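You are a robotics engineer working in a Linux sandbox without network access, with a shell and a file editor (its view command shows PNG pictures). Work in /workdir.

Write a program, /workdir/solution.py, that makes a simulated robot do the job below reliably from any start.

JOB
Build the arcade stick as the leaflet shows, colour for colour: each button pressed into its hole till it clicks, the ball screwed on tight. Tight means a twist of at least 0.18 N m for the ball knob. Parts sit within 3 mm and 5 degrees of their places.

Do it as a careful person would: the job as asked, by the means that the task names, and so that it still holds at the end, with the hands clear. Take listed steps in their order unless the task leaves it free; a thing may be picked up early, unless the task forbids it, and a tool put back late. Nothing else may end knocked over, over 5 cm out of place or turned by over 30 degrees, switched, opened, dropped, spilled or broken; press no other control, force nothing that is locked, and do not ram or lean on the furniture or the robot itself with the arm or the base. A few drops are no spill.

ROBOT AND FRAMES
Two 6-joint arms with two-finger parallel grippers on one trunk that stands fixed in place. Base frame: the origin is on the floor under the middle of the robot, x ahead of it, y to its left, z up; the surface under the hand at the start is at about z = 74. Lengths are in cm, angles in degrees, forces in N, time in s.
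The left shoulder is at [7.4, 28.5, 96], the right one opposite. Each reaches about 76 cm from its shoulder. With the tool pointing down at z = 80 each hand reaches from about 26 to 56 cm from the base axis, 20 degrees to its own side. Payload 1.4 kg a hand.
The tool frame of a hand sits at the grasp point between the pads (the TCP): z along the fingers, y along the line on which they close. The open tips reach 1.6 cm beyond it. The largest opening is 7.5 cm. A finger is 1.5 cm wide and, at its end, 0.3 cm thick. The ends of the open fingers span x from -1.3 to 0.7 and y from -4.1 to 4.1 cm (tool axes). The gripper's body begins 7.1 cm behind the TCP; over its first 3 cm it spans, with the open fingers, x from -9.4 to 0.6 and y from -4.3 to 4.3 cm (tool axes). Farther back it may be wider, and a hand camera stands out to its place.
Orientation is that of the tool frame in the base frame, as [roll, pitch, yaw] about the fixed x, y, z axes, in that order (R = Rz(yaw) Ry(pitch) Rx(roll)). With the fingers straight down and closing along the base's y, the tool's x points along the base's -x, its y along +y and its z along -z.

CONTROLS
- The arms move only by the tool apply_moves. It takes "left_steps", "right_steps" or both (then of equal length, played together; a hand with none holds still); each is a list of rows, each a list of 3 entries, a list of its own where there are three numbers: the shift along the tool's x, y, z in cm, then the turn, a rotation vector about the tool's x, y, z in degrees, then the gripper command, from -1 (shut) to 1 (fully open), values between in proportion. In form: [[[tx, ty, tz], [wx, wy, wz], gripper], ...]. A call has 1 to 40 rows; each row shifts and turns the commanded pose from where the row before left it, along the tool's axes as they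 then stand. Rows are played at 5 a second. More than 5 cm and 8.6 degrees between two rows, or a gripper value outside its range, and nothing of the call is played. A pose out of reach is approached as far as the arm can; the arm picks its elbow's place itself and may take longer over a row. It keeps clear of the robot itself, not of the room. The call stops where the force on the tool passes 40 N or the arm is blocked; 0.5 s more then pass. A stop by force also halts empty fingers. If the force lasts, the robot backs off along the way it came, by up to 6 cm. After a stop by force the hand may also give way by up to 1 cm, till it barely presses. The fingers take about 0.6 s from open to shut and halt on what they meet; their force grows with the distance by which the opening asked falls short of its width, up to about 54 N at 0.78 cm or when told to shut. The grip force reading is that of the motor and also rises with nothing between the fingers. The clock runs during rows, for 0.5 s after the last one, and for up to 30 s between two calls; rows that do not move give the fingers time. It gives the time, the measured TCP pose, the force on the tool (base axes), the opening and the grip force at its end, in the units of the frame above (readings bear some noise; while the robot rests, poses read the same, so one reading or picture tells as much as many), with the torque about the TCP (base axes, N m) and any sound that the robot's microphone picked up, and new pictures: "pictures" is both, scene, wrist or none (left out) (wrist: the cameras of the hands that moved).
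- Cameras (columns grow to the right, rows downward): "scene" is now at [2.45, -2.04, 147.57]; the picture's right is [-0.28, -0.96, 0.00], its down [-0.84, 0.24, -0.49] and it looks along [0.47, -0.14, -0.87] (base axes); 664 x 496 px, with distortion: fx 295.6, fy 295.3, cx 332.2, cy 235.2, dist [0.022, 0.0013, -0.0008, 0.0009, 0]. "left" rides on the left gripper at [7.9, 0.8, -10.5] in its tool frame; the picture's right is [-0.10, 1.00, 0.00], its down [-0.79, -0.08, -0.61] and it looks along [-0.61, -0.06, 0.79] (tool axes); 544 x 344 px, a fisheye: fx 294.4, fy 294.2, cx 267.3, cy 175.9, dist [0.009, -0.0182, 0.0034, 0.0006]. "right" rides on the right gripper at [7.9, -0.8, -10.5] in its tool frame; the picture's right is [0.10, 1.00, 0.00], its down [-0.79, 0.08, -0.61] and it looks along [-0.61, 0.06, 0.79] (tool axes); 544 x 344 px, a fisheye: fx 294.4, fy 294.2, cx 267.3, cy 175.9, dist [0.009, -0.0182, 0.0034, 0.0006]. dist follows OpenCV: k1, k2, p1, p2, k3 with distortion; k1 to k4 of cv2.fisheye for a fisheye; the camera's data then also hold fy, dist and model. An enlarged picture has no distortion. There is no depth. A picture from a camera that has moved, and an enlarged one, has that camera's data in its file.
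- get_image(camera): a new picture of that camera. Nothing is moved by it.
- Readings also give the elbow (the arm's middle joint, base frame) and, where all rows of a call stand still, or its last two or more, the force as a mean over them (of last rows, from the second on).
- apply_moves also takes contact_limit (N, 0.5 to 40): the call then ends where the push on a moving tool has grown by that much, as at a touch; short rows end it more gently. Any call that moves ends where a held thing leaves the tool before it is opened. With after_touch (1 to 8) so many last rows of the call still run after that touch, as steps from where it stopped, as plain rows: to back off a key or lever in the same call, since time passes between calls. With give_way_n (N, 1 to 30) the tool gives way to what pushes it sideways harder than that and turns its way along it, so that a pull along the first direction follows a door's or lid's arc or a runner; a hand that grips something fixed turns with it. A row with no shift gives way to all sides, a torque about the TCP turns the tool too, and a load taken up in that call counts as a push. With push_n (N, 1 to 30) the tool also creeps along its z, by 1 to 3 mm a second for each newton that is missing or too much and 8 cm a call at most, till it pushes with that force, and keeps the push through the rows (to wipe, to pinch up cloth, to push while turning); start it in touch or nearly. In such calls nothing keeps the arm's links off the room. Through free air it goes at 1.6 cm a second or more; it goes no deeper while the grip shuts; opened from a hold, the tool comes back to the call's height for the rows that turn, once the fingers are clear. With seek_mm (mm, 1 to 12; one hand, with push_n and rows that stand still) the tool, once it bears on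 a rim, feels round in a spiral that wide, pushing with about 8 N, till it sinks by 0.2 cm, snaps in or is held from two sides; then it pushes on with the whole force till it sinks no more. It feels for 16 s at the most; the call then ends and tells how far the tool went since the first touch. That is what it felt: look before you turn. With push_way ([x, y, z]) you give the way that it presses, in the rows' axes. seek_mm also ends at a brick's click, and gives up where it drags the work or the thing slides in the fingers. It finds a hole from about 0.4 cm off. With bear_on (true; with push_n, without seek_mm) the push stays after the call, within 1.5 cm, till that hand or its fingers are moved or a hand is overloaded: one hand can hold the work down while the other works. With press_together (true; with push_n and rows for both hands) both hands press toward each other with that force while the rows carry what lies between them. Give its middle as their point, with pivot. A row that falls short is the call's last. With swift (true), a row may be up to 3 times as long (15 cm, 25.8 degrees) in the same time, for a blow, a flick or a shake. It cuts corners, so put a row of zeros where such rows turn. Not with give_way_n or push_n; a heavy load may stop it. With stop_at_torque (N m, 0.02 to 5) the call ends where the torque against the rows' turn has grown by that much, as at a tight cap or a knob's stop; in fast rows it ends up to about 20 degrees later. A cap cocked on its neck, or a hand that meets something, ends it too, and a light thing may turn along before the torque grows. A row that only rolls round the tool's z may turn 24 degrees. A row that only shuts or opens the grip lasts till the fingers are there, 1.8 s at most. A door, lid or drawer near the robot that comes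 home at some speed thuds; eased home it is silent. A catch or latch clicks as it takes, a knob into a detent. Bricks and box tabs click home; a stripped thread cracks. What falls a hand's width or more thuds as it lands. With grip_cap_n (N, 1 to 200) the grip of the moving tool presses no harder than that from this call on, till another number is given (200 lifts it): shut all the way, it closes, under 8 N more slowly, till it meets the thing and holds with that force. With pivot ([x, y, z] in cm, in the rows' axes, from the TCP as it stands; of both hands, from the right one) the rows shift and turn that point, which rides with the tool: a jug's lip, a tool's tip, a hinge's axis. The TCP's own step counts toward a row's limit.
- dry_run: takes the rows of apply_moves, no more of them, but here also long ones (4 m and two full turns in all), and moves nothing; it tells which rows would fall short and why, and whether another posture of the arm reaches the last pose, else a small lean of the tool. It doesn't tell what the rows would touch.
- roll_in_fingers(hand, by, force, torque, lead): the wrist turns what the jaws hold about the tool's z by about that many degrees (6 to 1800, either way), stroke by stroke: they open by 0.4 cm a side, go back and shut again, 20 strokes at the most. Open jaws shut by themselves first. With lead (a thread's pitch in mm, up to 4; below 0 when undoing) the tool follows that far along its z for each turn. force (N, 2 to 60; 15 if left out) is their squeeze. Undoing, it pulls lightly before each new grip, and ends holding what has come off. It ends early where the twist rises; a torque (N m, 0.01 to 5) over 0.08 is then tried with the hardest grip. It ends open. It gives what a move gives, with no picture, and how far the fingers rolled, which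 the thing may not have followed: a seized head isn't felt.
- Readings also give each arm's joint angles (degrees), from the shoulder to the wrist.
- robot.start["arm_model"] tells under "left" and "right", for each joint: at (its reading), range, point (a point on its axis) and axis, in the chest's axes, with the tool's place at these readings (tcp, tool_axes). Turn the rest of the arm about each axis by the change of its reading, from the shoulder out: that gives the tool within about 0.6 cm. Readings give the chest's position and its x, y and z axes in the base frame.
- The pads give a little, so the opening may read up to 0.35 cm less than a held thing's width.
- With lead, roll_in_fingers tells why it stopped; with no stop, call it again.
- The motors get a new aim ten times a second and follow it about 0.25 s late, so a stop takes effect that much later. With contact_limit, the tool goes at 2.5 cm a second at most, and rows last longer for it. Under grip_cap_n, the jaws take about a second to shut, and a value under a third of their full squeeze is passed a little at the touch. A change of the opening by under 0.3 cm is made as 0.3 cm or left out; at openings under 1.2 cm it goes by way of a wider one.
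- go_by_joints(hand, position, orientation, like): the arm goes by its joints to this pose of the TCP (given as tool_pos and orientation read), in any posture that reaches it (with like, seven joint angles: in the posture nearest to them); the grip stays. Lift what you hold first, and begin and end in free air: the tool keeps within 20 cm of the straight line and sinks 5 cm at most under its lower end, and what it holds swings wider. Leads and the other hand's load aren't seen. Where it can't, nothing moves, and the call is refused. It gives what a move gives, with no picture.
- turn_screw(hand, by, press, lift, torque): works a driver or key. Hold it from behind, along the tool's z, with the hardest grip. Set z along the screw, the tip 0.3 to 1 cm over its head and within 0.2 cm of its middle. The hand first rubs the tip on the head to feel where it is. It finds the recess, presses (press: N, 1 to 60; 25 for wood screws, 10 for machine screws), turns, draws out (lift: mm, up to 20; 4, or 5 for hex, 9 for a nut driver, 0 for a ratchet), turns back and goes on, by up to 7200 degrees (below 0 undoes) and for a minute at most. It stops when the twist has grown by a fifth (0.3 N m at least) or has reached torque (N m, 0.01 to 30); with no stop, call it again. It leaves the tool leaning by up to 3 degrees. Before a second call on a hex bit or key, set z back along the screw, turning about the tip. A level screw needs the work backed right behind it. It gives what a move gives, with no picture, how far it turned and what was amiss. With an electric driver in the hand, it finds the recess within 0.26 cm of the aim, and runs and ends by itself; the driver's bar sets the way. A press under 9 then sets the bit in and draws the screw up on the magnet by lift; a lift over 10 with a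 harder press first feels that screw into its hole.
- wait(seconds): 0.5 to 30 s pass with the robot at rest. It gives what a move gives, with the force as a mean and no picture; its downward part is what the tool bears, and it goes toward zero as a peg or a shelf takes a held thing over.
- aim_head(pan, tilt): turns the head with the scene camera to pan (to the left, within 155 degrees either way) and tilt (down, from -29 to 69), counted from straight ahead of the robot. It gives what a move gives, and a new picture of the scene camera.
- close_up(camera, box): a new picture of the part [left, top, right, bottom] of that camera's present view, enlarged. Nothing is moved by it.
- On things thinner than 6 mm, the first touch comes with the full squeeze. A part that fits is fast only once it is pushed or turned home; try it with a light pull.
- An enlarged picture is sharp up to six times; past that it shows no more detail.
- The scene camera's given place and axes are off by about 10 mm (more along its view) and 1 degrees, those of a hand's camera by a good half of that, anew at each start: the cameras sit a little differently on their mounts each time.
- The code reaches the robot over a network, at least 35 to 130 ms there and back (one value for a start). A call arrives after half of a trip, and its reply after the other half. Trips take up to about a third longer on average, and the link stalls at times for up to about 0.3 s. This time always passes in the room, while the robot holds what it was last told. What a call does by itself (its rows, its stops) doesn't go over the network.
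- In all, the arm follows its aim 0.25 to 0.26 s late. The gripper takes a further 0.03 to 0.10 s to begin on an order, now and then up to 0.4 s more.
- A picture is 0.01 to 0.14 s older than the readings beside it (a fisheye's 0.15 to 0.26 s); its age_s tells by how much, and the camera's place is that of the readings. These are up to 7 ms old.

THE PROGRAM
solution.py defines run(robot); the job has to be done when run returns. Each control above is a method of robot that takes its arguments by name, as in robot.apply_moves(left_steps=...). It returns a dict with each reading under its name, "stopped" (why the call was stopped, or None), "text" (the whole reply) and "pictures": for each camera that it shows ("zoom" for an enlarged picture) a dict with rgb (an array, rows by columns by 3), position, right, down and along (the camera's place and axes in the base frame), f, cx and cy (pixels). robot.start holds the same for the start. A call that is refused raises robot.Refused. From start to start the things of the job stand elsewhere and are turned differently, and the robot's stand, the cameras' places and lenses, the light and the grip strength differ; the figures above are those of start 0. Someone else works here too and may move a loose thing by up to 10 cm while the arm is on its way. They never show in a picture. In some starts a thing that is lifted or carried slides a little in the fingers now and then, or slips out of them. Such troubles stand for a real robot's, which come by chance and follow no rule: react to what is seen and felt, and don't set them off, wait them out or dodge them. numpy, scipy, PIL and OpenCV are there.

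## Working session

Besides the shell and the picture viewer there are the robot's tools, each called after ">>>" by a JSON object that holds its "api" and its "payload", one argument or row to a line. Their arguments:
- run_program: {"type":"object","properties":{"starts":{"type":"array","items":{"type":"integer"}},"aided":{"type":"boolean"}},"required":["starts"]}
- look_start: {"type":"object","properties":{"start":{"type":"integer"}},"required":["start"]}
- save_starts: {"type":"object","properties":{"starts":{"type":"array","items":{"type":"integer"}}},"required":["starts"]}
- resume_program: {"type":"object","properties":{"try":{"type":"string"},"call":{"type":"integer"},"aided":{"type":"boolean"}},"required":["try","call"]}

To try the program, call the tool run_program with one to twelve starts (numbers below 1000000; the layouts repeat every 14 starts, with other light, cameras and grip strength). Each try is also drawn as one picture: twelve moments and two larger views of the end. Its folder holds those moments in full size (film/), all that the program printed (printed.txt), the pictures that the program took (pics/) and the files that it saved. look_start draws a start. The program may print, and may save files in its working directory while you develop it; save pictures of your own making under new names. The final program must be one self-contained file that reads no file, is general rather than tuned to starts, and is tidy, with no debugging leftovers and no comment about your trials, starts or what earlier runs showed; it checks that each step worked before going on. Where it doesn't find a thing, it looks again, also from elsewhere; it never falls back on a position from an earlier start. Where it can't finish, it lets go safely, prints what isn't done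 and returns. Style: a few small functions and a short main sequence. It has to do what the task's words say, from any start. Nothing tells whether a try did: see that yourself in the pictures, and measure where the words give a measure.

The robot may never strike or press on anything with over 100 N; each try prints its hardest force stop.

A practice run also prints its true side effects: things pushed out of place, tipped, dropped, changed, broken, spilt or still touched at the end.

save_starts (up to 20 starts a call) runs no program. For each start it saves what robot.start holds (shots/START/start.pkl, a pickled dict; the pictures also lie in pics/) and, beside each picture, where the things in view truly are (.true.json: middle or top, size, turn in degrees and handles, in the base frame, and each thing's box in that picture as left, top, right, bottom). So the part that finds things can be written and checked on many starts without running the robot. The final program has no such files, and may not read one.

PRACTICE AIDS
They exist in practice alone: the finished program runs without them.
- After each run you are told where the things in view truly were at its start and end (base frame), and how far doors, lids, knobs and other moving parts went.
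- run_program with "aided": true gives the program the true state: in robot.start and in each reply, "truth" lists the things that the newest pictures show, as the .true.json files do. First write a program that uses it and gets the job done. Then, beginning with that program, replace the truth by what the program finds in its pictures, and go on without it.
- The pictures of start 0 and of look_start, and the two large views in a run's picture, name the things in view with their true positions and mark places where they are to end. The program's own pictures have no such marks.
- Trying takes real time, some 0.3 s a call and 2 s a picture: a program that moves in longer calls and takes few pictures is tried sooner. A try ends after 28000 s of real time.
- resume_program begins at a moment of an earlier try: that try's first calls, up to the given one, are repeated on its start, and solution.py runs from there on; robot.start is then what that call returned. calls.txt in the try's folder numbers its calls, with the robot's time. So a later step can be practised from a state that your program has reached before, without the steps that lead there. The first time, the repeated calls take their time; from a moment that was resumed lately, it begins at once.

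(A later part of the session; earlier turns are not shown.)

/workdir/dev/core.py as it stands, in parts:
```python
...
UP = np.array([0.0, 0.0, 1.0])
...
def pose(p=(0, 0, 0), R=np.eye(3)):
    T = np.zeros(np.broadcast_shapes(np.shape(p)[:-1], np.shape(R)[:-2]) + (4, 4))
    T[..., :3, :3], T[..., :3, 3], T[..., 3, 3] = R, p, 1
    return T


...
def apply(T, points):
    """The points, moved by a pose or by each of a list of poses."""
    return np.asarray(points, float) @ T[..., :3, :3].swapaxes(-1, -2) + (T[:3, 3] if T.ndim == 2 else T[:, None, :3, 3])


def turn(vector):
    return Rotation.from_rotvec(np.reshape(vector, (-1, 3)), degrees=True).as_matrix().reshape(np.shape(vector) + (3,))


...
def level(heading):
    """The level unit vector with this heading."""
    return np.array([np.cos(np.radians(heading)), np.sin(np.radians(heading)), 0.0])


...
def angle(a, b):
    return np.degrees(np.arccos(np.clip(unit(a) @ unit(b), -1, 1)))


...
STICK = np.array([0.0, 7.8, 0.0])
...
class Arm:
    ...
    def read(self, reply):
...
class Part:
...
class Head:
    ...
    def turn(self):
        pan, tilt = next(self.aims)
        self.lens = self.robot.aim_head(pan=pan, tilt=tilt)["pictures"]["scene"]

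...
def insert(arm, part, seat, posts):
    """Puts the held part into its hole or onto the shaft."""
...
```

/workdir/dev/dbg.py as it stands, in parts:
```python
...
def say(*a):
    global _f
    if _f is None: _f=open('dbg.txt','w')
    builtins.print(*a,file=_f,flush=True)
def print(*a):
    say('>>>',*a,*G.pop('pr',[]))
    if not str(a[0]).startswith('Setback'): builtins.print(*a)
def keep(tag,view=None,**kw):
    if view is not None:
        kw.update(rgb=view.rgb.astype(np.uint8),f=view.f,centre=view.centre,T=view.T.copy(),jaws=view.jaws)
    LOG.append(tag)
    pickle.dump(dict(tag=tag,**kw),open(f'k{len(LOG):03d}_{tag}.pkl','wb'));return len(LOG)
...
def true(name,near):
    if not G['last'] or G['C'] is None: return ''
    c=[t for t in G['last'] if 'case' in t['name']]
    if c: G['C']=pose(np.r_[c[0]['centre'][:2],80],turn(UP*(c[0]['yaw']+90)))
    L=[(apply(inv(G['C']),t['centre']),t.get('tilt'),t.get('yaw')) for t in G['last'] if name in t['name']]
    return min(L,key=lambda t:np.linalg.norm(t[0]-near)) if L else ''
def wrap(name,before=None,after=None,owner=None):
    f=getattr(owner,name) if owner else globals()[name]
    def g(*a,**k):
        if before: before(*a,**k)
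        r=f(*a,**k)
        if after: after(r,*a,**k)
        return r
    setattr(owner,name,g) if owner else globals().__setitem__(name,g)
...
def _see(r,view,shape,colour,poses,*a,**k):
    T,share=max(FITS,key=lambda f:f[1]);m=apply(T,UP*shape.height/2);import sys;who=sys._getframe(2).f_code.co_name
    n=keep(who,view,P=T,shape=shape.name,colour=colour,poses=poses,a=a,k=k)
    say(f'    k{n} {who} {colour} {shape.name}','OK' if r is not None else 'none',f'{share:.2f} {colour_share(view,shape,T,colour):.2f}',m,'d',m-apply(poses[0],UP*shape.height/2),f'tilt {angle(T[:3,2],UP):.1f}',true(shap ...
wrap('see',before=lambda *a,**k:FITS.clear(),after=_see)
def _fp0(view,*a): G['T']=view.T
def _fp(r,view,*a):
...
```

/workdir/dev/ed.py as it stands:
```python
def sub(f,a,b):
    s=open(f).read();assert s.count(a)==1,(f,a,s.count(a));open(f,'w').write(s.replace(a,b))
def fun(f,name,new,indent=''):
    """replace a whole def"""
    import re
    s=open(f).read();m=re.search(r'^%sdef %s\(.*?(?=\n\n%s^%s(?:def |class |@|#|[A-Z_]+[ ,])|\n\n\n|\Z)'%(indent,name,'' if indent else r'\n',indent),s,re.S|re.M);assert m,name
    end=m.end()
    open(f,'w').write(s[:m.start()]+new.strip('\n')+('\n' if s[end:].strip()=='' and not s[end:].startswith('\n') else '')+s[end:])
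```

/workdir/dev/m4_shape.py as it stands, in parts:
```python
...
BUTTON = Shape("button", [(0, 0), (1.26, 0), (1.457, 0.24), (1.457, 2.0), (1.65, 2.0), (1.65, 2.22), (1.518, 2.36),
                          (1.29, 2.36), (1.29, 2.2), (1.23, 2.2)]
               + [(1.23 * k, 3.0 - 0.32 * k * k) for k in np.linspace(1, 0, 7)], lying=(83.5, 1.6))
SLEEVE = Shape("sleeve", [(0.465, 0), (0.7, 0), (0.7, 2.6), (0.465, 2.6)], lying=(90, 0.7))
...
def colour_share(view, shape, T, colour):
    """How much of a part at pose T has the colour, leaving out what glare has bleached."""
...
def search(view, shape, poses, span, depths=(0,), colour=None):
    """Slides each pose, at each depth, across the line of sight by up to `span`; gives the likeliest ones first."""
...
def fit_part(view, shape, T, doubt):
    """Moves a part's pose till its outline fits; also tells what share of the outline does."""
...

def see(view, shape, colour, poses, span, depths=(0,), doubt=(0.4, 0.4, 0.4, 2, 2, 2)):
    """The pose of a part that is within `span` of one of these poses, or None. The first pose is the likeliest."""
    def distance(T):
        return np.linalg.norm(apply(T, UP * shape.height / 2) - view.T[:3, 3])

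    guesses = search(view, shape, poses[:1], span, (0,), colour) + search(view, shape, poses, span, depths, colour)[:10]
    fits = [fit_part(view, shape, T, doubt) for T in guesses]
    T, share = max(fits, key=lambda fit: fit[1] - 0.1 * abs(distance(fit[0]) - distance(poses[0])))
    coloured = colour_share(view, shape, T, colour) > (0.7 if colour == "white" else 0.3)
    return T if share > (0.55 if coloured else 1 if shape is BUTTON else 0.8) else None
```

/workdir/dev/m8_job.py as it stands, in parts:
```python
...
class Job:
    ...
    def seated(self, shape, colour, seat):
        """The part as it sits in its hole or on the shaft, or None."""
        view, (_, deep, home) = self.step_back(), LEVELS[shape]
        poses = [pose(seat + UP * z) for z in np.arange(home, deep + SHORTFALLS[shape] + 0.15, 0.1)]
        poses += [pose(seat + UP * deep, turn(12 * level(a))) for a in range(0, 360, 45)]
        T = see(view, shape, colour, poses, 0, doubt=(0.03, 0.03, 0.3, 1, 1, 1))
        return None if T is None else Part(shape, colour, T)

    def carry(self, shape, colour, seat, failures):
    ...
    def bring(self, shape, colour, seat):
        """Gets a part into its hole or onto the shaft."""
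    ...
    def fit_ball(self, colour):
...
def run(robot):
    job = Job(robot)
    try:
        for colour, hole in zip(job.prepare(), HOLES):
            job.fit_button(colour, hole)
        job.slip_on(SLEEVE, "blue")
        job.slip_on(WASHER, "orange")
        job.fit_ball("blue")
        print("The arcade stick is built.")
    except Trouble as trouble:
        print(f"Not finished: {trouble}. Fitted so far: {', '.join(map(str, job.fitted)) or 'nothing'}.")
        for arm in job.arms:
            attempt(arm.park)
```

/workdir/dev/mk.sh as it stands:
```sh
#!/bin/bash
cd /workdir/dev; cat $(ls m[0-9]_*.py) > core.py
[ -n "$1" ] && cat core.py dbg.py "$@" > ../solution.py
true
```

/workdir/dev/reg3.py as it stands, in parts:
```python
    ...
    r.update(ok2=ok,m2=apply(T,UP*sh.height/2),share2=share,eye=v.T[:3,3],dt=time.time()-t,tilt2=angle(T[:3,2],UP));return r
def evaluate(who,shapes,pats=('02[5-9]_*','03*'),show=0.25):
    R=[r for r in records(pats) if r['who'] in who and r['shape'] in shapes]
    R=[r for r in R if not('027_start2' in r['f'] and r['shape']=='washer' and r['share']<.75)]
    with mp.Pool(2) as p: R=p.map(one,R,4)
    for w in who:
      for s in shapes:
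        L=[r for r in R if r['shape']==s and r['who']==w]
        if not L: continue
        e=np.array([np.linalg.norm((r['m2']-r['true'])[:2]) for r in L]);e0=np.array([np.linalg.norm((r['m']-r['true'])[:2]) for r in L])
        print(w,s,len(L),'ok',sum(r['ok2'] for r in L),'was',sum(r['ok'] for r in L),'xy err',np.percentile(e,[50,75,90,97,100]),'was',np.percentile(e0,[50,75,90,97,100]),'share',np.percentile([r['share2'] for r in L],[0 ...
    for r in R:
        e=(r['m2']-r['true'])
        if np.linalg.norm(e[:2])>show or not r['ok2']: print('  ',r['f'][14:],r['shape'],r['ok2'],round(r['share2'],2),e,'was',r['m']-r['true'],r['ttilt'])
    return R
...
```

View /tmp/a.png

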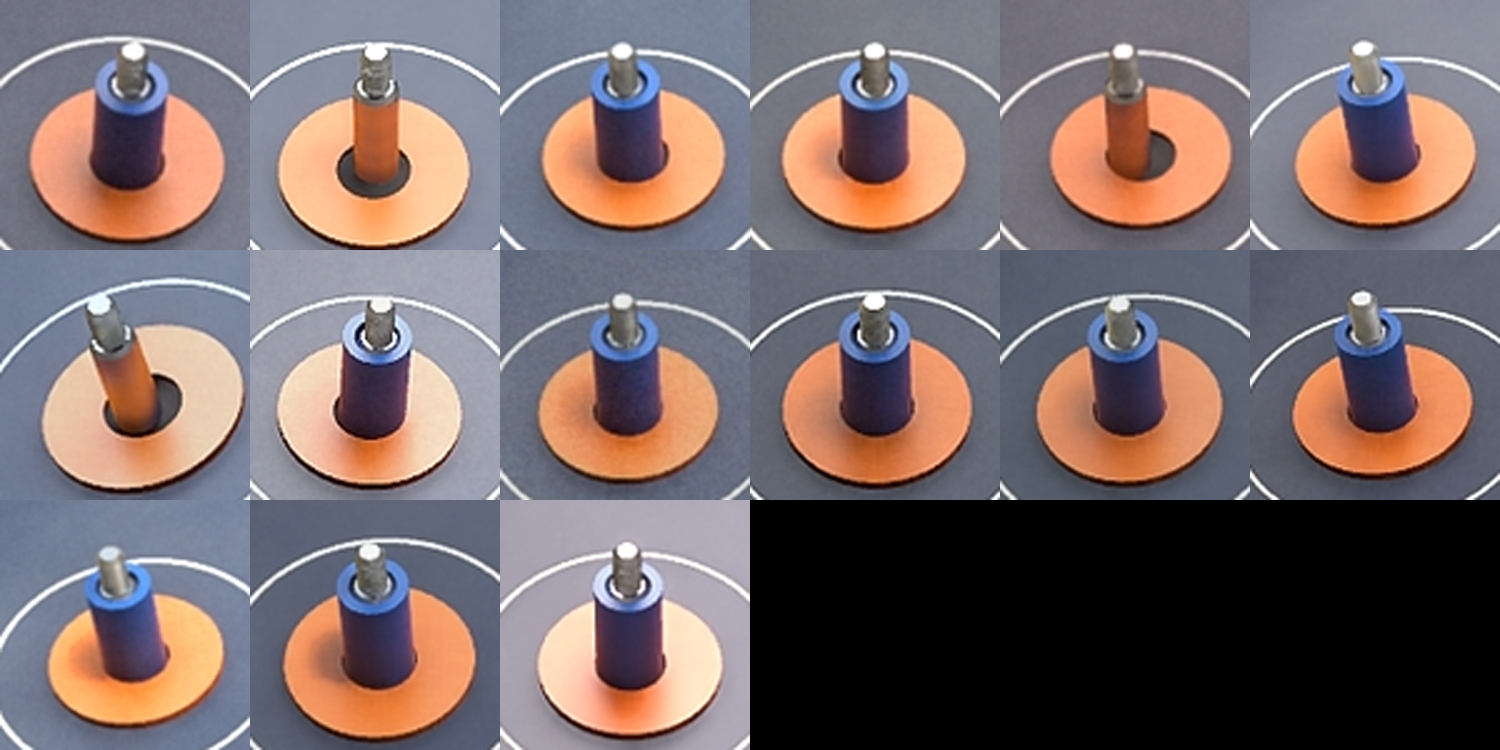

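```bash
cd /workdir/runs; for d in 027_start15 027_start20 027_start26 028_start37; do echo "== $d"; grep -E '^==|feel|>>>|seated' $d/dbg.txt | grep -A12 -E '^== (blue sleeve|orange)' | cut -c1-330 | head -24; done
```

```text
== 027_start15
== blue sleeve [0.  7.8 0. ] call 157 t 192.3 wall 318
    k21 seated blue sleeve none 0.29 0.23 [0.01 7.76 1.23] d [ 0.01 -0.04  0.03] tilt 4.3 (array([-31.1,   9.3,  -4.7]), 0, -164.0)
    feel True 15 foot [ 0.1   0.01 -0.34] | 3.0(0.6) 3.0(1.4) 2.7(0.7) 2.4(0.5) 2.3(0.6) 2.0(0.6) 1.7(0.6) 1.4(0.5) 1.2(0.5) 0.9(0.6) 0.7(0.8) 0.4(0.6) 0.2(0.6) -0.0(0.6)
    k30 seated blue sleeve OK 0.93 0.77 [0.   7.83 1.24] d [0.   0.03 0.04] tilt 0.9 (array([0. , 7.8, 1.2]), 0, -119.0)
== orange washer [0.  7.8 0. ] call 202 t 245.1 wall 407
    k31 seated orange washer none 0.22 0.00 [0.   7.83 0.94] d [0.   0.03 0.83] tilt 0.1 (array([-6.8, 24. , -4.2]), 0, -90.0)
    feel True 25 foot [-0.07  0.08 -0.22] | 3.3(0.0) 3.1(0.8) 2.9(1.0) 2.3(1.0) 2.3(0.5) 2.2(0.9) 1.9(0.7) 1.6(0.6) 1.5(1.3) 1.3(2.8) 1.4(3.1) 1.3(3.0,0.5:2) 1.3(2.3,1:2) 1.3(2.4,1.5:3) 1.3(1.8,2:1) 1.3(1.5,2.5:2) 0.6w(2.7,2.5:-1) 0.5(2.3,2:-1) 0.3(2.4,1.5:-0) 0.3(2.3,1:-1) 0.2(2.2,0.5:-0) 0.2(2.1) 0.1(2.1,0.5:-1) -0.2(2.2,1:-1)
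    feel True 21 foot [ 0.05 -0.04  0.37] | 3.0(0.8) 3.1(0.4) 3.0(1.3,0.5:2) 2.6(1.3,1:3) 2.6(1.1,0.5:1) 2.6(1.2) 2.4(1.7,0.5:2) 2.3(2.4) 1.7(1.9) 1.6(1.7) 1.6(1.2) 1.6(0.1) 1.6(0.2,0.5:2) 1.3(0.6,1:1) 1.1(0.8,0.5:2) 1.2(0.9) 0.8(0.8,0.5:0) 0.7(0.8) 0.4(0.4) 0.1(0.4)
    feel True 38 foot [ 0.02 -0.02  0.15] | 3.2(1.0) 3.2(0.9) 3.5(1.8) 3.0(0.4,0.5:1) 3.2(1.3) 2.6(0.9,0.5:0) 2.8(1.4) 2.4(1.3,0.5:2) 2.3(0.7) 2.4(1.0) 1.9(1.3,0.5:1) 1.9(1.3) 2.0(1.5) 1.4(2.6,0.5:1) 1.5(0.4) 1.6(0.1) 1.6(0.9,0.5:2) 1.4(1.6,1:2) 1.5(0.3,0.5:2) 1.3(0.9,1:1) 1.4(1.1,0.5:3) 1.4(0.6,1:2) 1.3(1.1,1.5:1) 1.3(1.4,2:4) 
    feel True 29 foot [-0.07  0.08 -0.06] | 2.8(1.2) 2.8(0.7) 2.8(1.4) 2.2(1.9,0.5:0) 2.7(2.5) 2.4(0.3,0.5:0) 2.3(0.4) 2.3(0.4) 1.7(2.4,0.5:-0) 2.0(0.9) 2.0(0.6,0.5:1) 1.6(2.8,1:1) 2.3(2.9,0.5:1) 1.4(3.1,1:1) 1.7(0.3,0.5:-2) 1.6(0.5,1:0) 1.4(1.4,1.5:-0) 1.4(1.0,1:1) 1.0(2.1,1.5:0) 1.2(1.0,1:0) 0.9(0.6,1.5:1) 0.9(0.7,1:-1) 0.9(0.
    feel True 26 foot [-0.21  0.12  0.11] | 3.3(0.7) 3.3(0.9) 2.9(1.1) 2.9(0.6) 2.9(1.1) 2.4(1.9,0.5:-0) 2.4(0.4) 2.2(0.3) 2.1(0.8) 2.1(1.9) 1.4(2.6,0.5:-2) 1.4(0.5) 1.4(0.5) 1.4(1.0) 1.4(3.7,0.5:2) 1.4(3.4,1:2) 1.4(2.8,1.5:0) 1.4(2.8,2:1) 1.3(1.8,2.5:1) 1.2w(3.3,2.5:1) 1.0(3.3,2:-0) 0.8(3.3,1.5:0) 0.3(2.9,1:-0) 0.4(2.7,0.5:-2) 
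    feel False 10 foot [0.16 0.02 1.63] | 2.3(1.1) 2.2(2.5) 2.1(3.1) 1.7(1.2) 1.6(0.7) 1.6(0.5) 1.6(0.7,0.5:4) 1.5(0.6,1:5) 1.5(0.4,1.5:4)
>>> the orange washer is not properly in the fingers; trying again
    k57 seated orange washer none 0.15 0.00 [0.01 7.77 1.09] d [ 0.01 -0.03  0.98] tilt 1.6 (array([-6.6, 24. , -4.2]), 0, -89.0)
    feel True 14 foot [-0.32  0.08 -0.35] | 3.0(1.4) 2.9(0.7) 2.7(0.6) 2.7(1.7) 1.6(4.5,0.5:-1) 1.8(1.7) 1.3(0.7) 1.1(0.6) 0.6(0.9) 0.6(0.6) 0.6(0.6) 0.6(2.1) -0.1(2.5,0.5:-0)
    k65 seated orange washer OK 0.76 0.98 [-0.02  7.86 -0.19] d [-0.02  0.06 -0.3 ] tilt 0.7 (array([-0.2,  7.9,  0. ]), 0, -111.0)
== blue ball [0.  7.8 0. ] call 477 t 512.2 wall 999
== 027_start20
== blue sleeve [0.  7.8 0. ] call 155 t 192.2 wall 331
    k23 seated blue sleeve none 0.32 0.10 [-0.    7.81  1.25] d [-0.    0.01  0.05] tilt 3.1 (array([-12.4,   0.6,  -3.8]), 0, 1.0)
    feel True 23 foot [-0.01  0.06 -0.04] | 2.9(1.2) 3.0(1.1) 3.0(2.0) 2.6(2.0,0.5:1) 2.5(2.0) 2.3(1.3) 2.4(2.2) 1.4(2.0,0.5:-1) 1.8(1.7) 1.5(1.0) 1.1(0.5) 1.1(0.2) 1.1(0.4) 0.7(0.5,0.5:0) 0.6(0.5) 0.6(0.3) 0.6(0.5) 0.4(0.6,0.5:1) 0.3(0.2) 0.2(0.2) 0.2(0.1) -0.1(0.2,0.5:1)
    k32 seated blue sleeve OK 0.88 0.74 [-0.    7.81  1.26] d [-0.    0.01  0.06] tilt 1.2 (array([0. , 7.8, 1.2]), 0, 64.0)
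== orange washer [0.  7.8 0. ] call 209 t 254.8 wall 438
    k33 seated orange washer none 0.23 0.00 [0.   7.81 1.18] d [0.   0.01 1.07] tilt 2.2 (array([-6.8, 24. , -4.2]), 0, -90.0)
    feel True 12 foot [ 0.02  0.01 -0.45] | 2.9(0.7) 2.7(0.8) 2.5(0.6) 2.3(0.9) 1.6(1.4) 1.2(1.2) 0.9(0.4) 0.6(0.4) 0.6(0.6) 0.2(0.5) -0.1(0.2)
    feel True 25 foot [ 0.08 -0.06  0.08] | 3.1(0.5) 3.2(0.6) 3.0(1.1) 2.6(0.8) 2.6(0.3) 2.6(0.8) 2.1(1.6,0.5:-0) 2.2(0.4) 2.2(0.5) 1.7(0.8,0.5:-0) 1.8(0.7) 1.7(1.4) 1.1(1.5,0.5:-2) 1.1(0.8) 1.1(0.9) 0.9(0.6) 0.8(0.9) 0.7(0.8) 0.5(0.7) 0.4(0.6) 0.3(0.6) 0.2(0.1) 0.1(0.2) -0.0(0.2,0.5:0)
    feel False 15 foot [-0.    0.08  1.52] | 2.5(1.1) 2.4(2.7) 2.3(3.5) 2.2(4.0) 1.9(1.2) 1.9(0.9) 1.8(0.6) 1.7(0.6) 1.6(0.6) 1.5(1.1,0.5:2) 1.5(0.9) 1.5(1.0,0.5:2) 1.4(1.0,1:4) 1.4(1.1,1.5:3)
>>> the orange washer is not properly in the fingers; trying again
    k51 seated orange washer none 0.20 0.00 [-0.    7.77  1.17] d [-0.   -0.03  1.06] tilt 1.8 (array([-6.8, 24.1, -4.2]), 0, -90.0)
>>> the orange washer is not where it was; trying again
    k55 seated orange washer none 0.19 0.00 [0.   7.77 1.17] d [ 0.   -0.03  1.06] tilt 1.6 (array([-6.8, 24.1, -4.2]), 0, -90.0)
>>> the orange washer is not where it was; trying again
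    k59 seated orange washer none 0.20 0.00 [-0.    7.76  1.18] d [-0.   -0.04  1.07] tilt 1.3 (array([-6.8, 24.1, -4.2]), 0, -90.0)
>>> the orange washer is not where it was; trying again
    k63 seated orange washer none 0.19 0.00 [-0.    7.81  1.19] d [-0.    0.01  1.08] tilt 1.4 (array([-6.8, 24.1, -4.2]), 0, -90.0)
== 027_start26
== blue sleeve [0.  7.8 0. ] call 190 t 243.3 wall 434
    k23 seated blue sleeve none 0.28 0.27 [0.01 7.78 1.26] d [ 0.01 -0.02  0.06] tilt 3.1 (array([-21.3,   7. ,  -4.7]), 0, -142.0)
    feel True 15 foot [ 0.02  0.08 -0.2 ] | 3.0(0.0) 2.8(0.5) 2.5(0.7) 2.4(1.5) 2.0(0.9) 1.7(0.7) 1.6(0.8) 1.3(0.8) 1.1(0.9) 0.9(0.7) 0.6(0.7) 0.4(0.8) 0.1(0.7) -0.1(0.8)
    k32 seated blue sleeve OK 0.90 0.78 [0.01 7.78 1.3 ] d [ 0.01 -0.02  0.1 ] tilt 1.2 (array([0. , 7.8, 1.2]), 0, -133.0)
== orange washer [0.  7.8 0. ] call 235 t 295.6 wall 541
    k33 seated orange washer none 0.26 0.00 [ 0.01  7.78 -0.03] d [ 0.01 -0.02 -0.14] tilt 1.4 (array([-6.8, 24. , -4.2]), 0, -90.0)
    feel True 19 foot [ 0.   -0.04  0.07] | 2.9(0.8) 3.0(1.5) 2.9(1.7) 2.4(1.1) 2.3(1.2) 2.2(0.9) 2.1(1.3) 2.0(1.8) 1.6(1.3) 1.5(0.8) 1.2(0.8) 0.9(1.0) 0.9(0.6) 0.7(0.6) 0.6(0.5) 0.6(0.5) 0.1(0.9,0.5:1) -0.1(0.5)
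    feel True 28 foot [-0.17  0.09  0.19] | 3.3(0.5) 3.4(1.8) 2.8(1.0,0.5:-1) 2.9(0.4) 2.9(1.1) 2.2(3.0,0.5:-2) 2.3(1.0) 2.3(1.9) 1.4(2.8,0.5:-1) 1.7(2.4) 1.6(2.9) 1.4(2.4) 1.3(2.9) 1.4(2.2) 1.3(2.2,0.5:2) 1.3(1.8,1:2) 1.3(1.7,1.5:2) 1.2(1.2,2:3) 1.2(0.9,2.5:2) 0.7w(2.9,2.5:-0) 0.7(2.7,2:1) 0.4(2.6,1.5:0) 0.2(2.7,1:1) 0.3(2.5,0.
    feel True 35 foot [-0.13 -0.02  0.19] | 2.9(1.6) 2.6(1.0) 2.4(1.3) 2.4(0.9) 2.4(0.9) 2.0(3.1,0.5:1) 2.5(2.9) 2.3(0.9,0.5:3) 2.0(2.2,1:2) 2.1(0.6,0.5:2) 2.1(1.0,1:3) 1.9(2.6,1.5:3) 1.8(2.6,2:4) 1.8(1.5,1.5:4) 1.6(1.7,2:2) 1.6(1.1,1.5:4) 1.7(1.7,2:5) 1.3(1.3,2.5:4) 1.3(1.1,2:5) 1.3(2.5,1.5:4) 1.3(2.4,2:5) 1.2(2.1,2.5:4) 1.2w(2
    feel True 43 foot [-0.16  0.08  0.19] | 3.2(1.5) 3.0(1.0) 2.7(0.6) 2.6(0.8) 2.5(0.8) 2.6(0.8,0.5:0) 2.5(1.9,1:1) 2.4(2.7,1.5:1) 2.5(0.9,1:0) 2.4(0.3,1.5:1) 2.3(0.8,2:2) 2.2(0.4,1.5:3) 2.3(0.7,1:1) 2.2(1.4,1.5:2) 1.9(1.7,2:1) 1.9(1.2,1.5:1) 2.1(2.3,1:1) 1.5(1.3,1.5:1) 1.6(0.2,1:1) 1.6(1.4,0.5:2) 1.3(0.5,1:0) 1.3(0.3,0.5:0) 1.
    feel False 12 foot [0.01 0.05 1.88] | 2.4(0.2) 2.3(1.9) 2.2(2.7) 2.1(2.8) 1.9(0.4) 1.9(0.5) 1.8(0.5,0.5:1) 1.8(0.8,1:2) 1.8(0.8,1.5:5) 1.8(0.6,1:2) 1.8(0.7,1.5:5)
>>> the orange washer is not properly in the fingers; trying again
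    k58 seated orange washer none 0.15 0.00 [0.   7.76 0.36] d [ 0.   -0.04  0.25] tilt 0.3 (array([-6.8, 24.1, -4.2]), 0, -92.0)
>>> no loose orange washer is in sight; trying again
    k62 seated orange washer none 0.14 0.00 [0.   7.8  0.62] d [0.   0.   0.51] tilt 0.5 (array([-6.8, 24.1, -4.2]), 0, -92.0)
>>> no loose orange washer is in sight; trying again
    k66 seated orange washer none 0.15 0.00 [-0.    7.78  0.64] d [-0.   -0.02  0.53] tilt 1.6 (array([-6.8, 24.1, -4.2]), 0, -92.0)
== 028_start37
== blue sleeve [0.  7.8 0. ] call 49 t 62.9 wall 91
    k1 seated blue sleeve none 0.36 0.07 [0.  7.8 1.5] d [ 0.  -0.   0.3] tilt 4.2 (array([-21.8,  -1. ,  -4.7]), 0, -119.0)
    feel 0.03 19 foot [-0.03  0.01 -0.04] | 2.8(0.6) 2.7(0.9) 2.3(0.6) 2.3(0.5) 2.2(1.2) 1.8(0.6) 1.8(0.6) 1.7(0.6) 1.7(0.8) 1.2(0.6,0.5:1) 1.2(0.4) 0.9(0.4) 0.9(0.5) 0.9(0.5) 0.6(0.5,0.5:1) 0.5(0.2) 0.3(0.0) 0.0(0.3)
    k10 seated blue sleeve OK 0.87 0.87 [-0.    7.82  1.31] d [-0.    0.02  0.11] tilt 1.5 (array([0. , 7.8, 1.2]), 0, -125.0)
== orange washer [0.  7.8 0. ] call 98 t 116.1 wall 173
    k11 seated orange washer none 0.33 0.00 [-0.    7.82  1.25] d [-0.    0.02  1.14] tilt 1.6 (array([-6.8, 24. , -4.2]), 0, -90.0)
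    feel -0.03 22 foot [-0.03 -0.04 -0.01] | 3.3(1.2) 2.7(1.2) 2.7(1.0) 2.7(1.1) 2.6(1.1) 2.3(0.7,0.5:1) 2.2(1.1) 2.1(1.2) 1.7(0.9) 1.7(0.7) 1.6(0.5) 1.6(0.6) 0.9(1.8,0.5:0) 0.9(1.5) 0.8(1.5) 0.5(0.6) 0.5(0.8) 0.4(0.7) 0.1(0.6) 0.1(0.6) -0.0(0.4)
    k19 seated orange washer OK 0.68 0.74 [0.01 7.75 0.13] d [ 0.01 -0.05  0.02] tilt 0.9 (array([0.1, 7.8, 0. ]), 0, -105.0)
== blue ball [0.  7.8 0. ] call 147 t 168.2 wall 253
    k20 seated blue ball none 0.19 0.05 [0.01 7.76 4.45] d [ 0.01 -0.04  0.29] tilt 0.1 (array([ -2.6, -19.8,  -3.4]), 0, 26.0)
    feel 1.25 11 foot [0.32 0.27 1.34] | 2.4(2.6) 1.8(4.3) 1.3(1.3) 1.3(2.6) 1.3(4.3) 1.3(5.3) 1.3(5.7) 1.3(5.7,0.5:-1) 1.3(5.5,1:-4) 1.3(2.3,1.5:-0)
    k24 seated blue ball none 0.18 0.06 [0.01 7.76 4.45] d [ 0.01 -0.04  0.29] tilt 0.1 (array([-13.1,  -5.8,  -3.4]), 0, 34.0)
    feel 0.09 5 foot [0.01 0.04 0.15] | 0.8(1.8) 0.4(1.6) 0.2(0.4) 0.1(0.5)
    k32 seated blue ball OK 0.77 0.96 [0.01 7.8  4.86] d [0.01 0.   0.69] tilt 0.2 (array([0. , 7.8, 4.7]), 0, 50.0)
== blue ball [0.  7.8 0. ] call 424 t 774.2 wall 1228
    k42 seated blue ball OK 0.80 0.96 [0.01 7.8  4.27] d [0.01 0.   0.1 ] tilt 0.1 (array([0.1, 7.8, 4.1]), 0, 9.0)
```

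```bash
cd /workdir/dev; export OMP_NUM_THREADS=1; python3 - <<'E'
from ed import *
s=open('m4_shape.py').read()
i=s.index('def see(')
s=s[:i]+'''def best_fit(view, shape, colour, poses, span, depths, doubt):
    """The pose within `span` of one of these (the likeliest first), and the shares of its outline and face that fit."""
    def distance(T):
        return np.linalg.norm(apply(T, UP * shape.height / 2) - view.T[:3, 3])

    guesses = search(view, shape, poses[:1], span, (0,), colour) + search(view, shape, poses, span, depths, colour)[:10]
    fits = [fit_part(view, shape, T, doubt) for T in guesses]
    T, share = max(fits, key=lambda fit: fit[1] - 0.1 * abs(distance(fit[0]) - distance(poses[0])))
    return T, share, colour_share(view, shape, T, colour)


def see(view, shape, colour, poses, span, depths=(0,), doubt=(0.4, 0.4, 0.4, 2, 2, 2)):
    """The pose of a part that is about at one of these poses, or None."""
    T, share, tint = best_fit(view, shape, colour, poses, span, depths, doubt)
    coloured = tint > (0.7 if colour == "white" else 0.3)
    return T if share > (0.55 if coloured else 1 if shape is BUTTON else 0.8) else None


'''
open('m4_shape.py','w').write(s)
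sub('m8_job.py','''        poses += [pose(seat + UP * deep, turn(12 * level(a))) for a in range(0, 360, 45)]
        T = see(view, shape, colour, poses, 0, doubt=(0.03, 0.03, 0.3, 1, 1, 1))
        return None if T is None else Part(shape, colour, T)
''','''        T, share, tint = best_fit(view, shape, colour, poses, 0, (0,), (0.03, 0.03, 0.3, 1, 1, 1))
        return Part(shape, colour, T) if share > 0.52 or tint > 0.6 else None
''')
sub('m8_job.py','''        job.fit_ball("blue")
''','''        job.bring(SLEEVE, "blue", STICK)  # in case the washer has drawn it off
        job.fit_ball("blue")
''')
s=open('dbg.py').read()
i=s.index('FITS=[]');j=s.index('def _fp0')
s=s[:i]+'''def _see(r,view,shape,colour,poses,span,depths,doubt):
    T,share,tint=r;m=apply(T,UP*shape.height/2);import sys;who=sys._getframe(2).f_code.co_name
    if who=='see':
        who=sys._getframe(3).f_code.co_name;ok=share>(0.55 if tint>(0.7 if colour=='white' else 0.3) else 1 if shape is BUTTON else .8)
    else: ok=share>.52 or tint>.6
    n=keep(who,view,P=T,shape=shape.name,colour=colour,poses=poses,a=(span,depths,doubt),k={})
    say(f'    k{n} {who} {colour} {shape.name}','OK' if ok else 'none',f'{share:.2f} {tint:.2f}',m,'d',m-apply(poses[0],UP*shape.height/2),f'tilt {angle(T[:3,2],UP):.1f}',true(shape.name,m))
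wrap('best_fit',after=_see)
'''+s[j:]
open('dbg.py','w').write(s)
E
./mk.sh; sed -i "s/pats=('02\[5-9\]_\*','03\*')/pats=tuple(__import__('os').environ.get('P','02[5-9]_*,03*').split(','))/" reg3.py; time P='025_start0,026*,027_start1*,027_start2[03],028*' python3 reg3.py inspect,find_part button,sleeve,washer,ball 0.45 | cut -c1-200
```

```text
inspect button 44 ok 34 was 34 xy err [ 0.3   0.68 26.59 32.54 33.25] was [ 0.3   0.7  26.49 32.11 33.07] share [0.19 0.26 0.62] t 1.52
inspect sleeve 53 ok 23 was 23 xy err [25.37 35.3  52.42 56.42 56.95] was [25.24 35.19 52.79 56.84 57.02] share [0.   0.25 0.38] t 0.99
inspect washer 42 ok 38 was 38 xy err [ 0.11  0.27  1.5  17.66 26.55] was [ 0.11  0.27  1.45 17.55 26.94] share [0.   0.71 0.74] t 0.21
inspect ball 27 ok 25 was 25 xy err [ 0.16  0.25  0.52 51.22 57.35] was [ 0.18  0.27  0.56 50.06 56.83] share [0.17 0.7  0.84] t 0.24
find_part button 38 ok 37 was 36 xy err [0.17 0.29 0.39 0.56 4.32] was [0.17 0.29 0.43 0.57 4.3 ] share [0.12 0.83 0.88] t 0.45
find_part sleeve 39 ok 37 was 37 xy err [0.15 0.24 0.4  0.71 8.91] was [0.15 0.25 0.38 0.89 6.98] share [0.05 0.84 0.95] t 0.5
find_part washer 76 ok 75 was 55 xy err [0.2  0.31 0.34 0.38 1.23] was [0.21 0.31 0.35 0.7  1.22] share [0.55 0.76 0.98] t 0.4
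find_part ball 231 ok 231 was 229 xy err [0.08 0.13 0.2  0.28 0.82] was [0.08 0.14 0.21 0.36 0.7 ] share [0.76 0.86 0.95] t 0.54
   025_start0/k091_find_part.pkl button False 0.12 [-2.59 -3.46  1.12] was [-2.56 -3.46  1.07] 0
   025_start0/k103_inspect.pkl sleeve False 0.28 [ -3.9  -27.99  -0.59] was [ -4.28 -28.55  -0.4 ] 0
   027_start15/k004_find_part.pkl button True 0.88 [-0.31  0.48  0.16] was [-0.3   0.49  0.16] 0
   027_start15/k023_inspect.pkl sleeve False 0.29 [ 14.61 -41.69  -0.31] was [ 14.56 -41.63  -0.3 ] 0
   027_start15/k068_inspect.pkl ball False 0.17 [ 9.81 56.51  0.38] was [10.45 55.86  0.64] 0
   027_start15/k069_find_part.pkl ball True 0.99 [ 0.18 -0.65 -0.16] was [ 0.18 -0.65 -0.16] 0
   027_start16/k002_inspect.pkl button False 0.25 [-30.39 -13.48   0.04] was [-30.28 -12.21  -0.68] 0
   027_start16/k003_inspect.pkl button False 0.35 [-17.69  18.29   0.45] was [-18.08  18.48   0.51] 0
   027_start16/k004_inspect.pkl button True 0.61 [-0.37 -0.26  0.75] was [-0.38 -0.26  0.77] 0
   027_start16/k005_inspect.pkl button True 0.57 [-0.59 -0.34  0.78] was [-0.61 -0.34  0.8 ] 0
   027_start16/k006_inspect.pkl button False 0.26 [8.28 9.72 5.6 ] was [ 8.25 10.5   5.56] 0
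   027_start16/k012_inspect.pkl button False 0.26 [-30.39 -13.49   0.01] was [-30.4  -13.03   0.05] 0
   027_start16/k013_inspect.pkl button False 0.33 [-17.67  18.35   0.36] was [-18.1   18.51   0.7 ] 0
   027_start16/k015_inspect.pkl button True 0.57 [-0.59 -0.34  0.78] was [-0.61 -0.34  0.8 ] 0
   027_start16/k026_inspect.pkl sleeve False 0.28 [ -7.45 -21.9   -0.51] was [ -7.19 -23.11  -0.33] 0
   027_start17/k002_inspect.pkl button False 0.3 [-19.95  -7.09  -0.18] was [-20.5   -6.41   0.84] 0
   027_start17/k024_inspect.pkl sleeve False 0.29 [  5.06 -45.41   0.42] was [  5.46 -45.62   0.72] 0
   027_start18/k004_inspect.pkl button False 0.19 [21.66 21.94  5.78] was [21.6  21.94  5.82] 0
   027_start18/k005_inspect.pkl button False 0.19 [ 21.23 -20.45   5.54] was [ 21.1  -19.98   5.58] 0
   027_start18/k006_find_part.pkl button True 0.87 [-0.35  0.33  0.44] was [-0.35  0.33  0.44] 0
   027_start18/k025_inspect.pkl sleeve False 0.28 [ 16.54 -49.41   1.14] was [ 16.28 -50.19   1.37] 90
   027_start18/k030_inspect.pkl sleeve False 0.28 [  4.62 -35.    -5.41] was [  4.93 -34.41  -5.23] 0
   027_start18/k084_find_part.pkl washer False 0.79 [-0.03  0.04  0.01] was [-0.01  0.04  0.01] 0
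   027_start20/k002_inspect.pkl button False 0.2 [-17.98 -13.62   0.6 ] was [-18.28 -11.17  -0.1 ] 0
   027_start20/k003_inspect.pkl button False 0.25 [-20.82 -17.3    0.82] was [-20.83 -16.78   0.04] 0
   027_start20/k025_inspect.pkl sleeve False 0.25 [  5.84 -25.91  -0.23] was [  5.82 -25.9   -0.2 ] 0
   027_start20/k099_inspect.pkl ball False 0.17 [-0.08 49.49 -0.1 ] was [-0.1  48.15 -0.23] 0
   027_start23/k008_inspect.pkl button True 0.6 [-0.43 -0.13  0.62] was [-0.46 -0.14  0.65] 0
   027_start23/k032_inspect.pkl sleeve False 0.24 [ 19.49 -18.54   0.5 ] was [ 19.59 -19.3    0.59] 0
   027_start23/k034_inspect.pkl sleeve False 0.38 [ 17.88 -18.     1.03] was [ 17.79 -17.9    0.75] 0
   027_start23/k036_find_part.pkl sleeve True 0.95 [-0.4   0.59 -0.  ] was [-0.59  0.71  0.07] 0
   028_start28/k002_inspect.pkl sleeve False 0.26 [ -4.   -28.79   0.05] was [ -3.99 -28.78   0.12] 0
   028_start28/k003_inspect.pkl sleeve False 0.0 [ -4.38 -26.41  -0.16] was [ -4.38 -26.41  -0.16] 0
   028_start28/k004_inspect.pkl sleeve True 0.82 [-1.68  0.14  0.14] was [-1.6  -0.04 -0.01] 0
   028_start28/k005_find_part.pkl sleeve False 0.05 [ 3.49 -8.2  -0.78] was [ 3.83 -5.84  0.23] 0
   028_start28/k008_inspect.pkl sleeve False 0.25 [  0.78 -36.16  -0.05] was [  0.93 -35.18  -0.37] 0
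   028_start28/k017_inspect.pkl washer False 0.17 [  0.77 -12.55   4.49] was [  0.61 -12.29   4.64] 0
   028_start28/k018_inspect.pkl washer False 0.0 [-18.05   6.16  -0.22] was [-18.05   6.16  -0.22] 0
   028_start28/k019_inspect.pkl washer True 0.79 [-0.69 -0.5  -0.22] was [-0.66 -0.46 -0.25] 0
   028_start28/k021_find_part.pkl washer True 0.98 [-0.94 -0.78  0.06] was [-0.94 -0.78  0.06] 0
   028_start30/k002_inspect.pkl sleeve False 0.31 [ -7.63 -22.78  -0.49] was [ -7.42 -22.84  -0.19] 0
   028_start32/k003_inspect.pkl sleeve False 0.25 [ 17.11 -49.66   1.57] was [ 16.35 -50.21   1.28] 90
   028_start32/k004_inspect.pkl sleeve False 0.44 [ 17.92 -18.66   6.37] was [ 17.86 -16.94   6.37] 90
   028_start32/k007_inspect.pkl sleeve False 0.26 [ 17.07 -49.64   1.63] was [ 16.34 -50.2    1.27] 90
   028_start32/k008_find_part.pkl sleeve True 0.94 [-0.42  0.19  0.13] was [-0.42  0.19  0.12] 90
   028_start32/k012_inspect.pkl sleeve False 0.26 [ 30.88 -47.85   1.58] was [ 30.14 -48.4    1.35] 90
   028_start32/k013_inspect.pkl sleeve False 0.43 [ 31.73 -16.86   6.31] was [ 31.82 -15.13   6.37] 90
   028_start32/k016_inspect.pkl sleeve False 0.26 [ 30.27 -47.51   1.02] was [ 30.04 -48.28   1.14] 90
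   028_start32/k017_inspect.pkl sleeve False 0.38 [ 31.7  -15.13   6.32] was [ 31.81 -15.13   6.38] 90
   028_start32/k020_inspect.pkl sleeve False 0.28 [ 30.45 -47.64   1.2 ] was [ 30.74 -47.78   1.45] 90
   028_start32/k021_find_part.pkl sleeve True 0.84 [-0.58  0.38  0.23] was [-0.58  0.38  0.23] 90
   028_start32/k025_inspect.pkl sleeve False 0.27 [  5.13 -24.54  -5.27] was [  4.86 -25.31  -5.18] 180
   028_start33/k003_inspect.pkl sleeve False 0.28 [ 19.4  -50.26   0.36] was [ 20.25 -49.9    0.78] 0
   028_start36/k003_inspect.pkl sleeve False 0.25 [ 18.39 -35.8    0.5 ] was [ 18.53 -35.84   0.63] 0
   028_start36/k018_inspect.pkl washer False 0.2 [-17.86 -19.64  -1.47] was [-18.38 -19.7   -1.32] 0
   028_start36/k052_inspect.pkl ball True 0.83 [ 0.5   0.29 -0.66] was [ 0.52  0.3  -0.7 ] 126
   028_start36/k068_inspect.pkl ball True 0.7 [ 0.44  0.12 -0.7 ] was [ 0.46  0.13 -0.74] 102
   028_start36/k071_inspect.pkl ball True 0.7 [ 0.47  0.13 -0.76] was [ 0.52  0.15 -0.84] 102
   028_start36/k093_find_part.pkl ball True 0.89 [-0.82  0.09  0.52] was [-0.32  0.06  0.4 ] 101
   028_start37/k003_inspect.pkl sleeve False 0.31 [ 19.14 -19.12   0.34] was [ 19.5  -19.26   0.62] 0
   028_start39/k003_inspect.pkl sleeve False 0.23 [ 16.84 -31.82   0.69] was [ 16.84 -31.82   0.7 ] 0
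   028_start41/k002_inspect.pkl sleeve False 0.29 [ 22.03 -26.29   0.06] was [ 22.   -26.5    0.22] 0
   028_start41/k004_inspect.pkl sleeve False 0.38 [ 21.87 -25.88   1.06] was [ 21.84 -25.63   1.16] 0
   028_start41/k006_find_part.pkl sleeve False 0.64 [ 0.17 -0.03 -0.01] was [ 0.17 -0.03 -0.01] 0
   028_start41/k008_inspect.pkl sleeve False 0.29 [ 22.06 -26.29   0.02] was [ 22.78 -26.21   0.56] 0
   028_start41/k010_inspect.pkl sleeve False 0.36 [ 21.55 -25.31   1.  ] was [ 21.54 -25.08   1.18] 0
   028_start41/k019_inspect.pkl washer False 0.12 [  2.07 -12.77   4.42] was [  2.13 -12.26   4.92] 0
   028_start41/k020_inspect.pkl washer True 0.8 [-1.08 -1.14  0.32] was [-1.05 -1.1   0.29] 0
   028_start41/k022_find_part.pkl washer True 0.97 [-0.7  -0.55  0.02] was [-0.7  -0.55  0.02] 0
real	2m46.203s
user	5m23.271s
sys	0m2.312s
```

```bash
cd /workdir/dev; export OMP_NUM_THREADS=1; cat > /tmp/v.py <<'E'
import sys;sys.path.insert(0,'/workdir/dev')
import reg3,numpy as np,io,contextlib
with contextlib.redirect_stdout(io.StringIO()): R=reg3.evaluate(['inspect'],['button'],('025_start0','026*','027*','02[34]*'))
for r in R: r['e']=np.linalg.norm((r['m2']-r['true'])[:2])
for c in ('red','yellow','green','white'):
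    print(c,'true',sorted((round(float(r['share2']),2),r['ttilt']) for r in R if r['colour']==c and r['e']<1.5)[:14])
    print(c,'false',sorted(round(float(r['share2']),2) for r in R if r['colour']==c and r['e']>=1.5)[-8:])
E
python3 /tmp/v.py
```

```text
red true [(0.77, '0'), (0.78, '0'), (0.78, '0'), (0.79, '0'), (0.79, '0')]
red false []
yellow true [(0.8, '0'), (0.8, '0'), (0.81, '0'), (0.82, '0')]
yellow false []
green true [(0.76, '0'), (0.78, '0'), (0.79, '0'), (0.82, '0')]
green false []
white true [(0.57, '0'), (0.57, '0'), (0.58, '0'), (0.59, '0'), (0.6, '0'), (0.6, '0'), (0.6, '0'), (0.6, '0'), (0.6, '0'), (0.6, '0'), (0.61, '0'), (0.61, '0'), (0.61, '0'), (0.61, '0')]
white false [0.21, 0.25, 0.25, 0.26, 0.26, 0.3, 0.33, 0.35]
```

```bash
cd /workdir/dev; python3 - <<'E'
from ed import *
sub('m4_shape.py','''    coloured = tint > (0.7 if colour == "white" else 0.3)
    return T if share > (0.55 if coloured else 1 if shape is BUTTON else 0.8) else None
''','''    least_share, least_tint = (0.47, 0.7) if colour == "white" else (0.55, 0.3)
    return T if share > (least_share if tint > least_tint else 1 if shape is BUTTON else 0.8) else None
''')
sub('dbg.py',"ok=share>(0.55 if","ok=share>((.47 if colour=='white' else 0.55) if")
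E
./mk.sh full.py; python3 -c "import ast;ast.parse(open('/workdir/solution.py').read())" && echo ok
```

```text
ok
```

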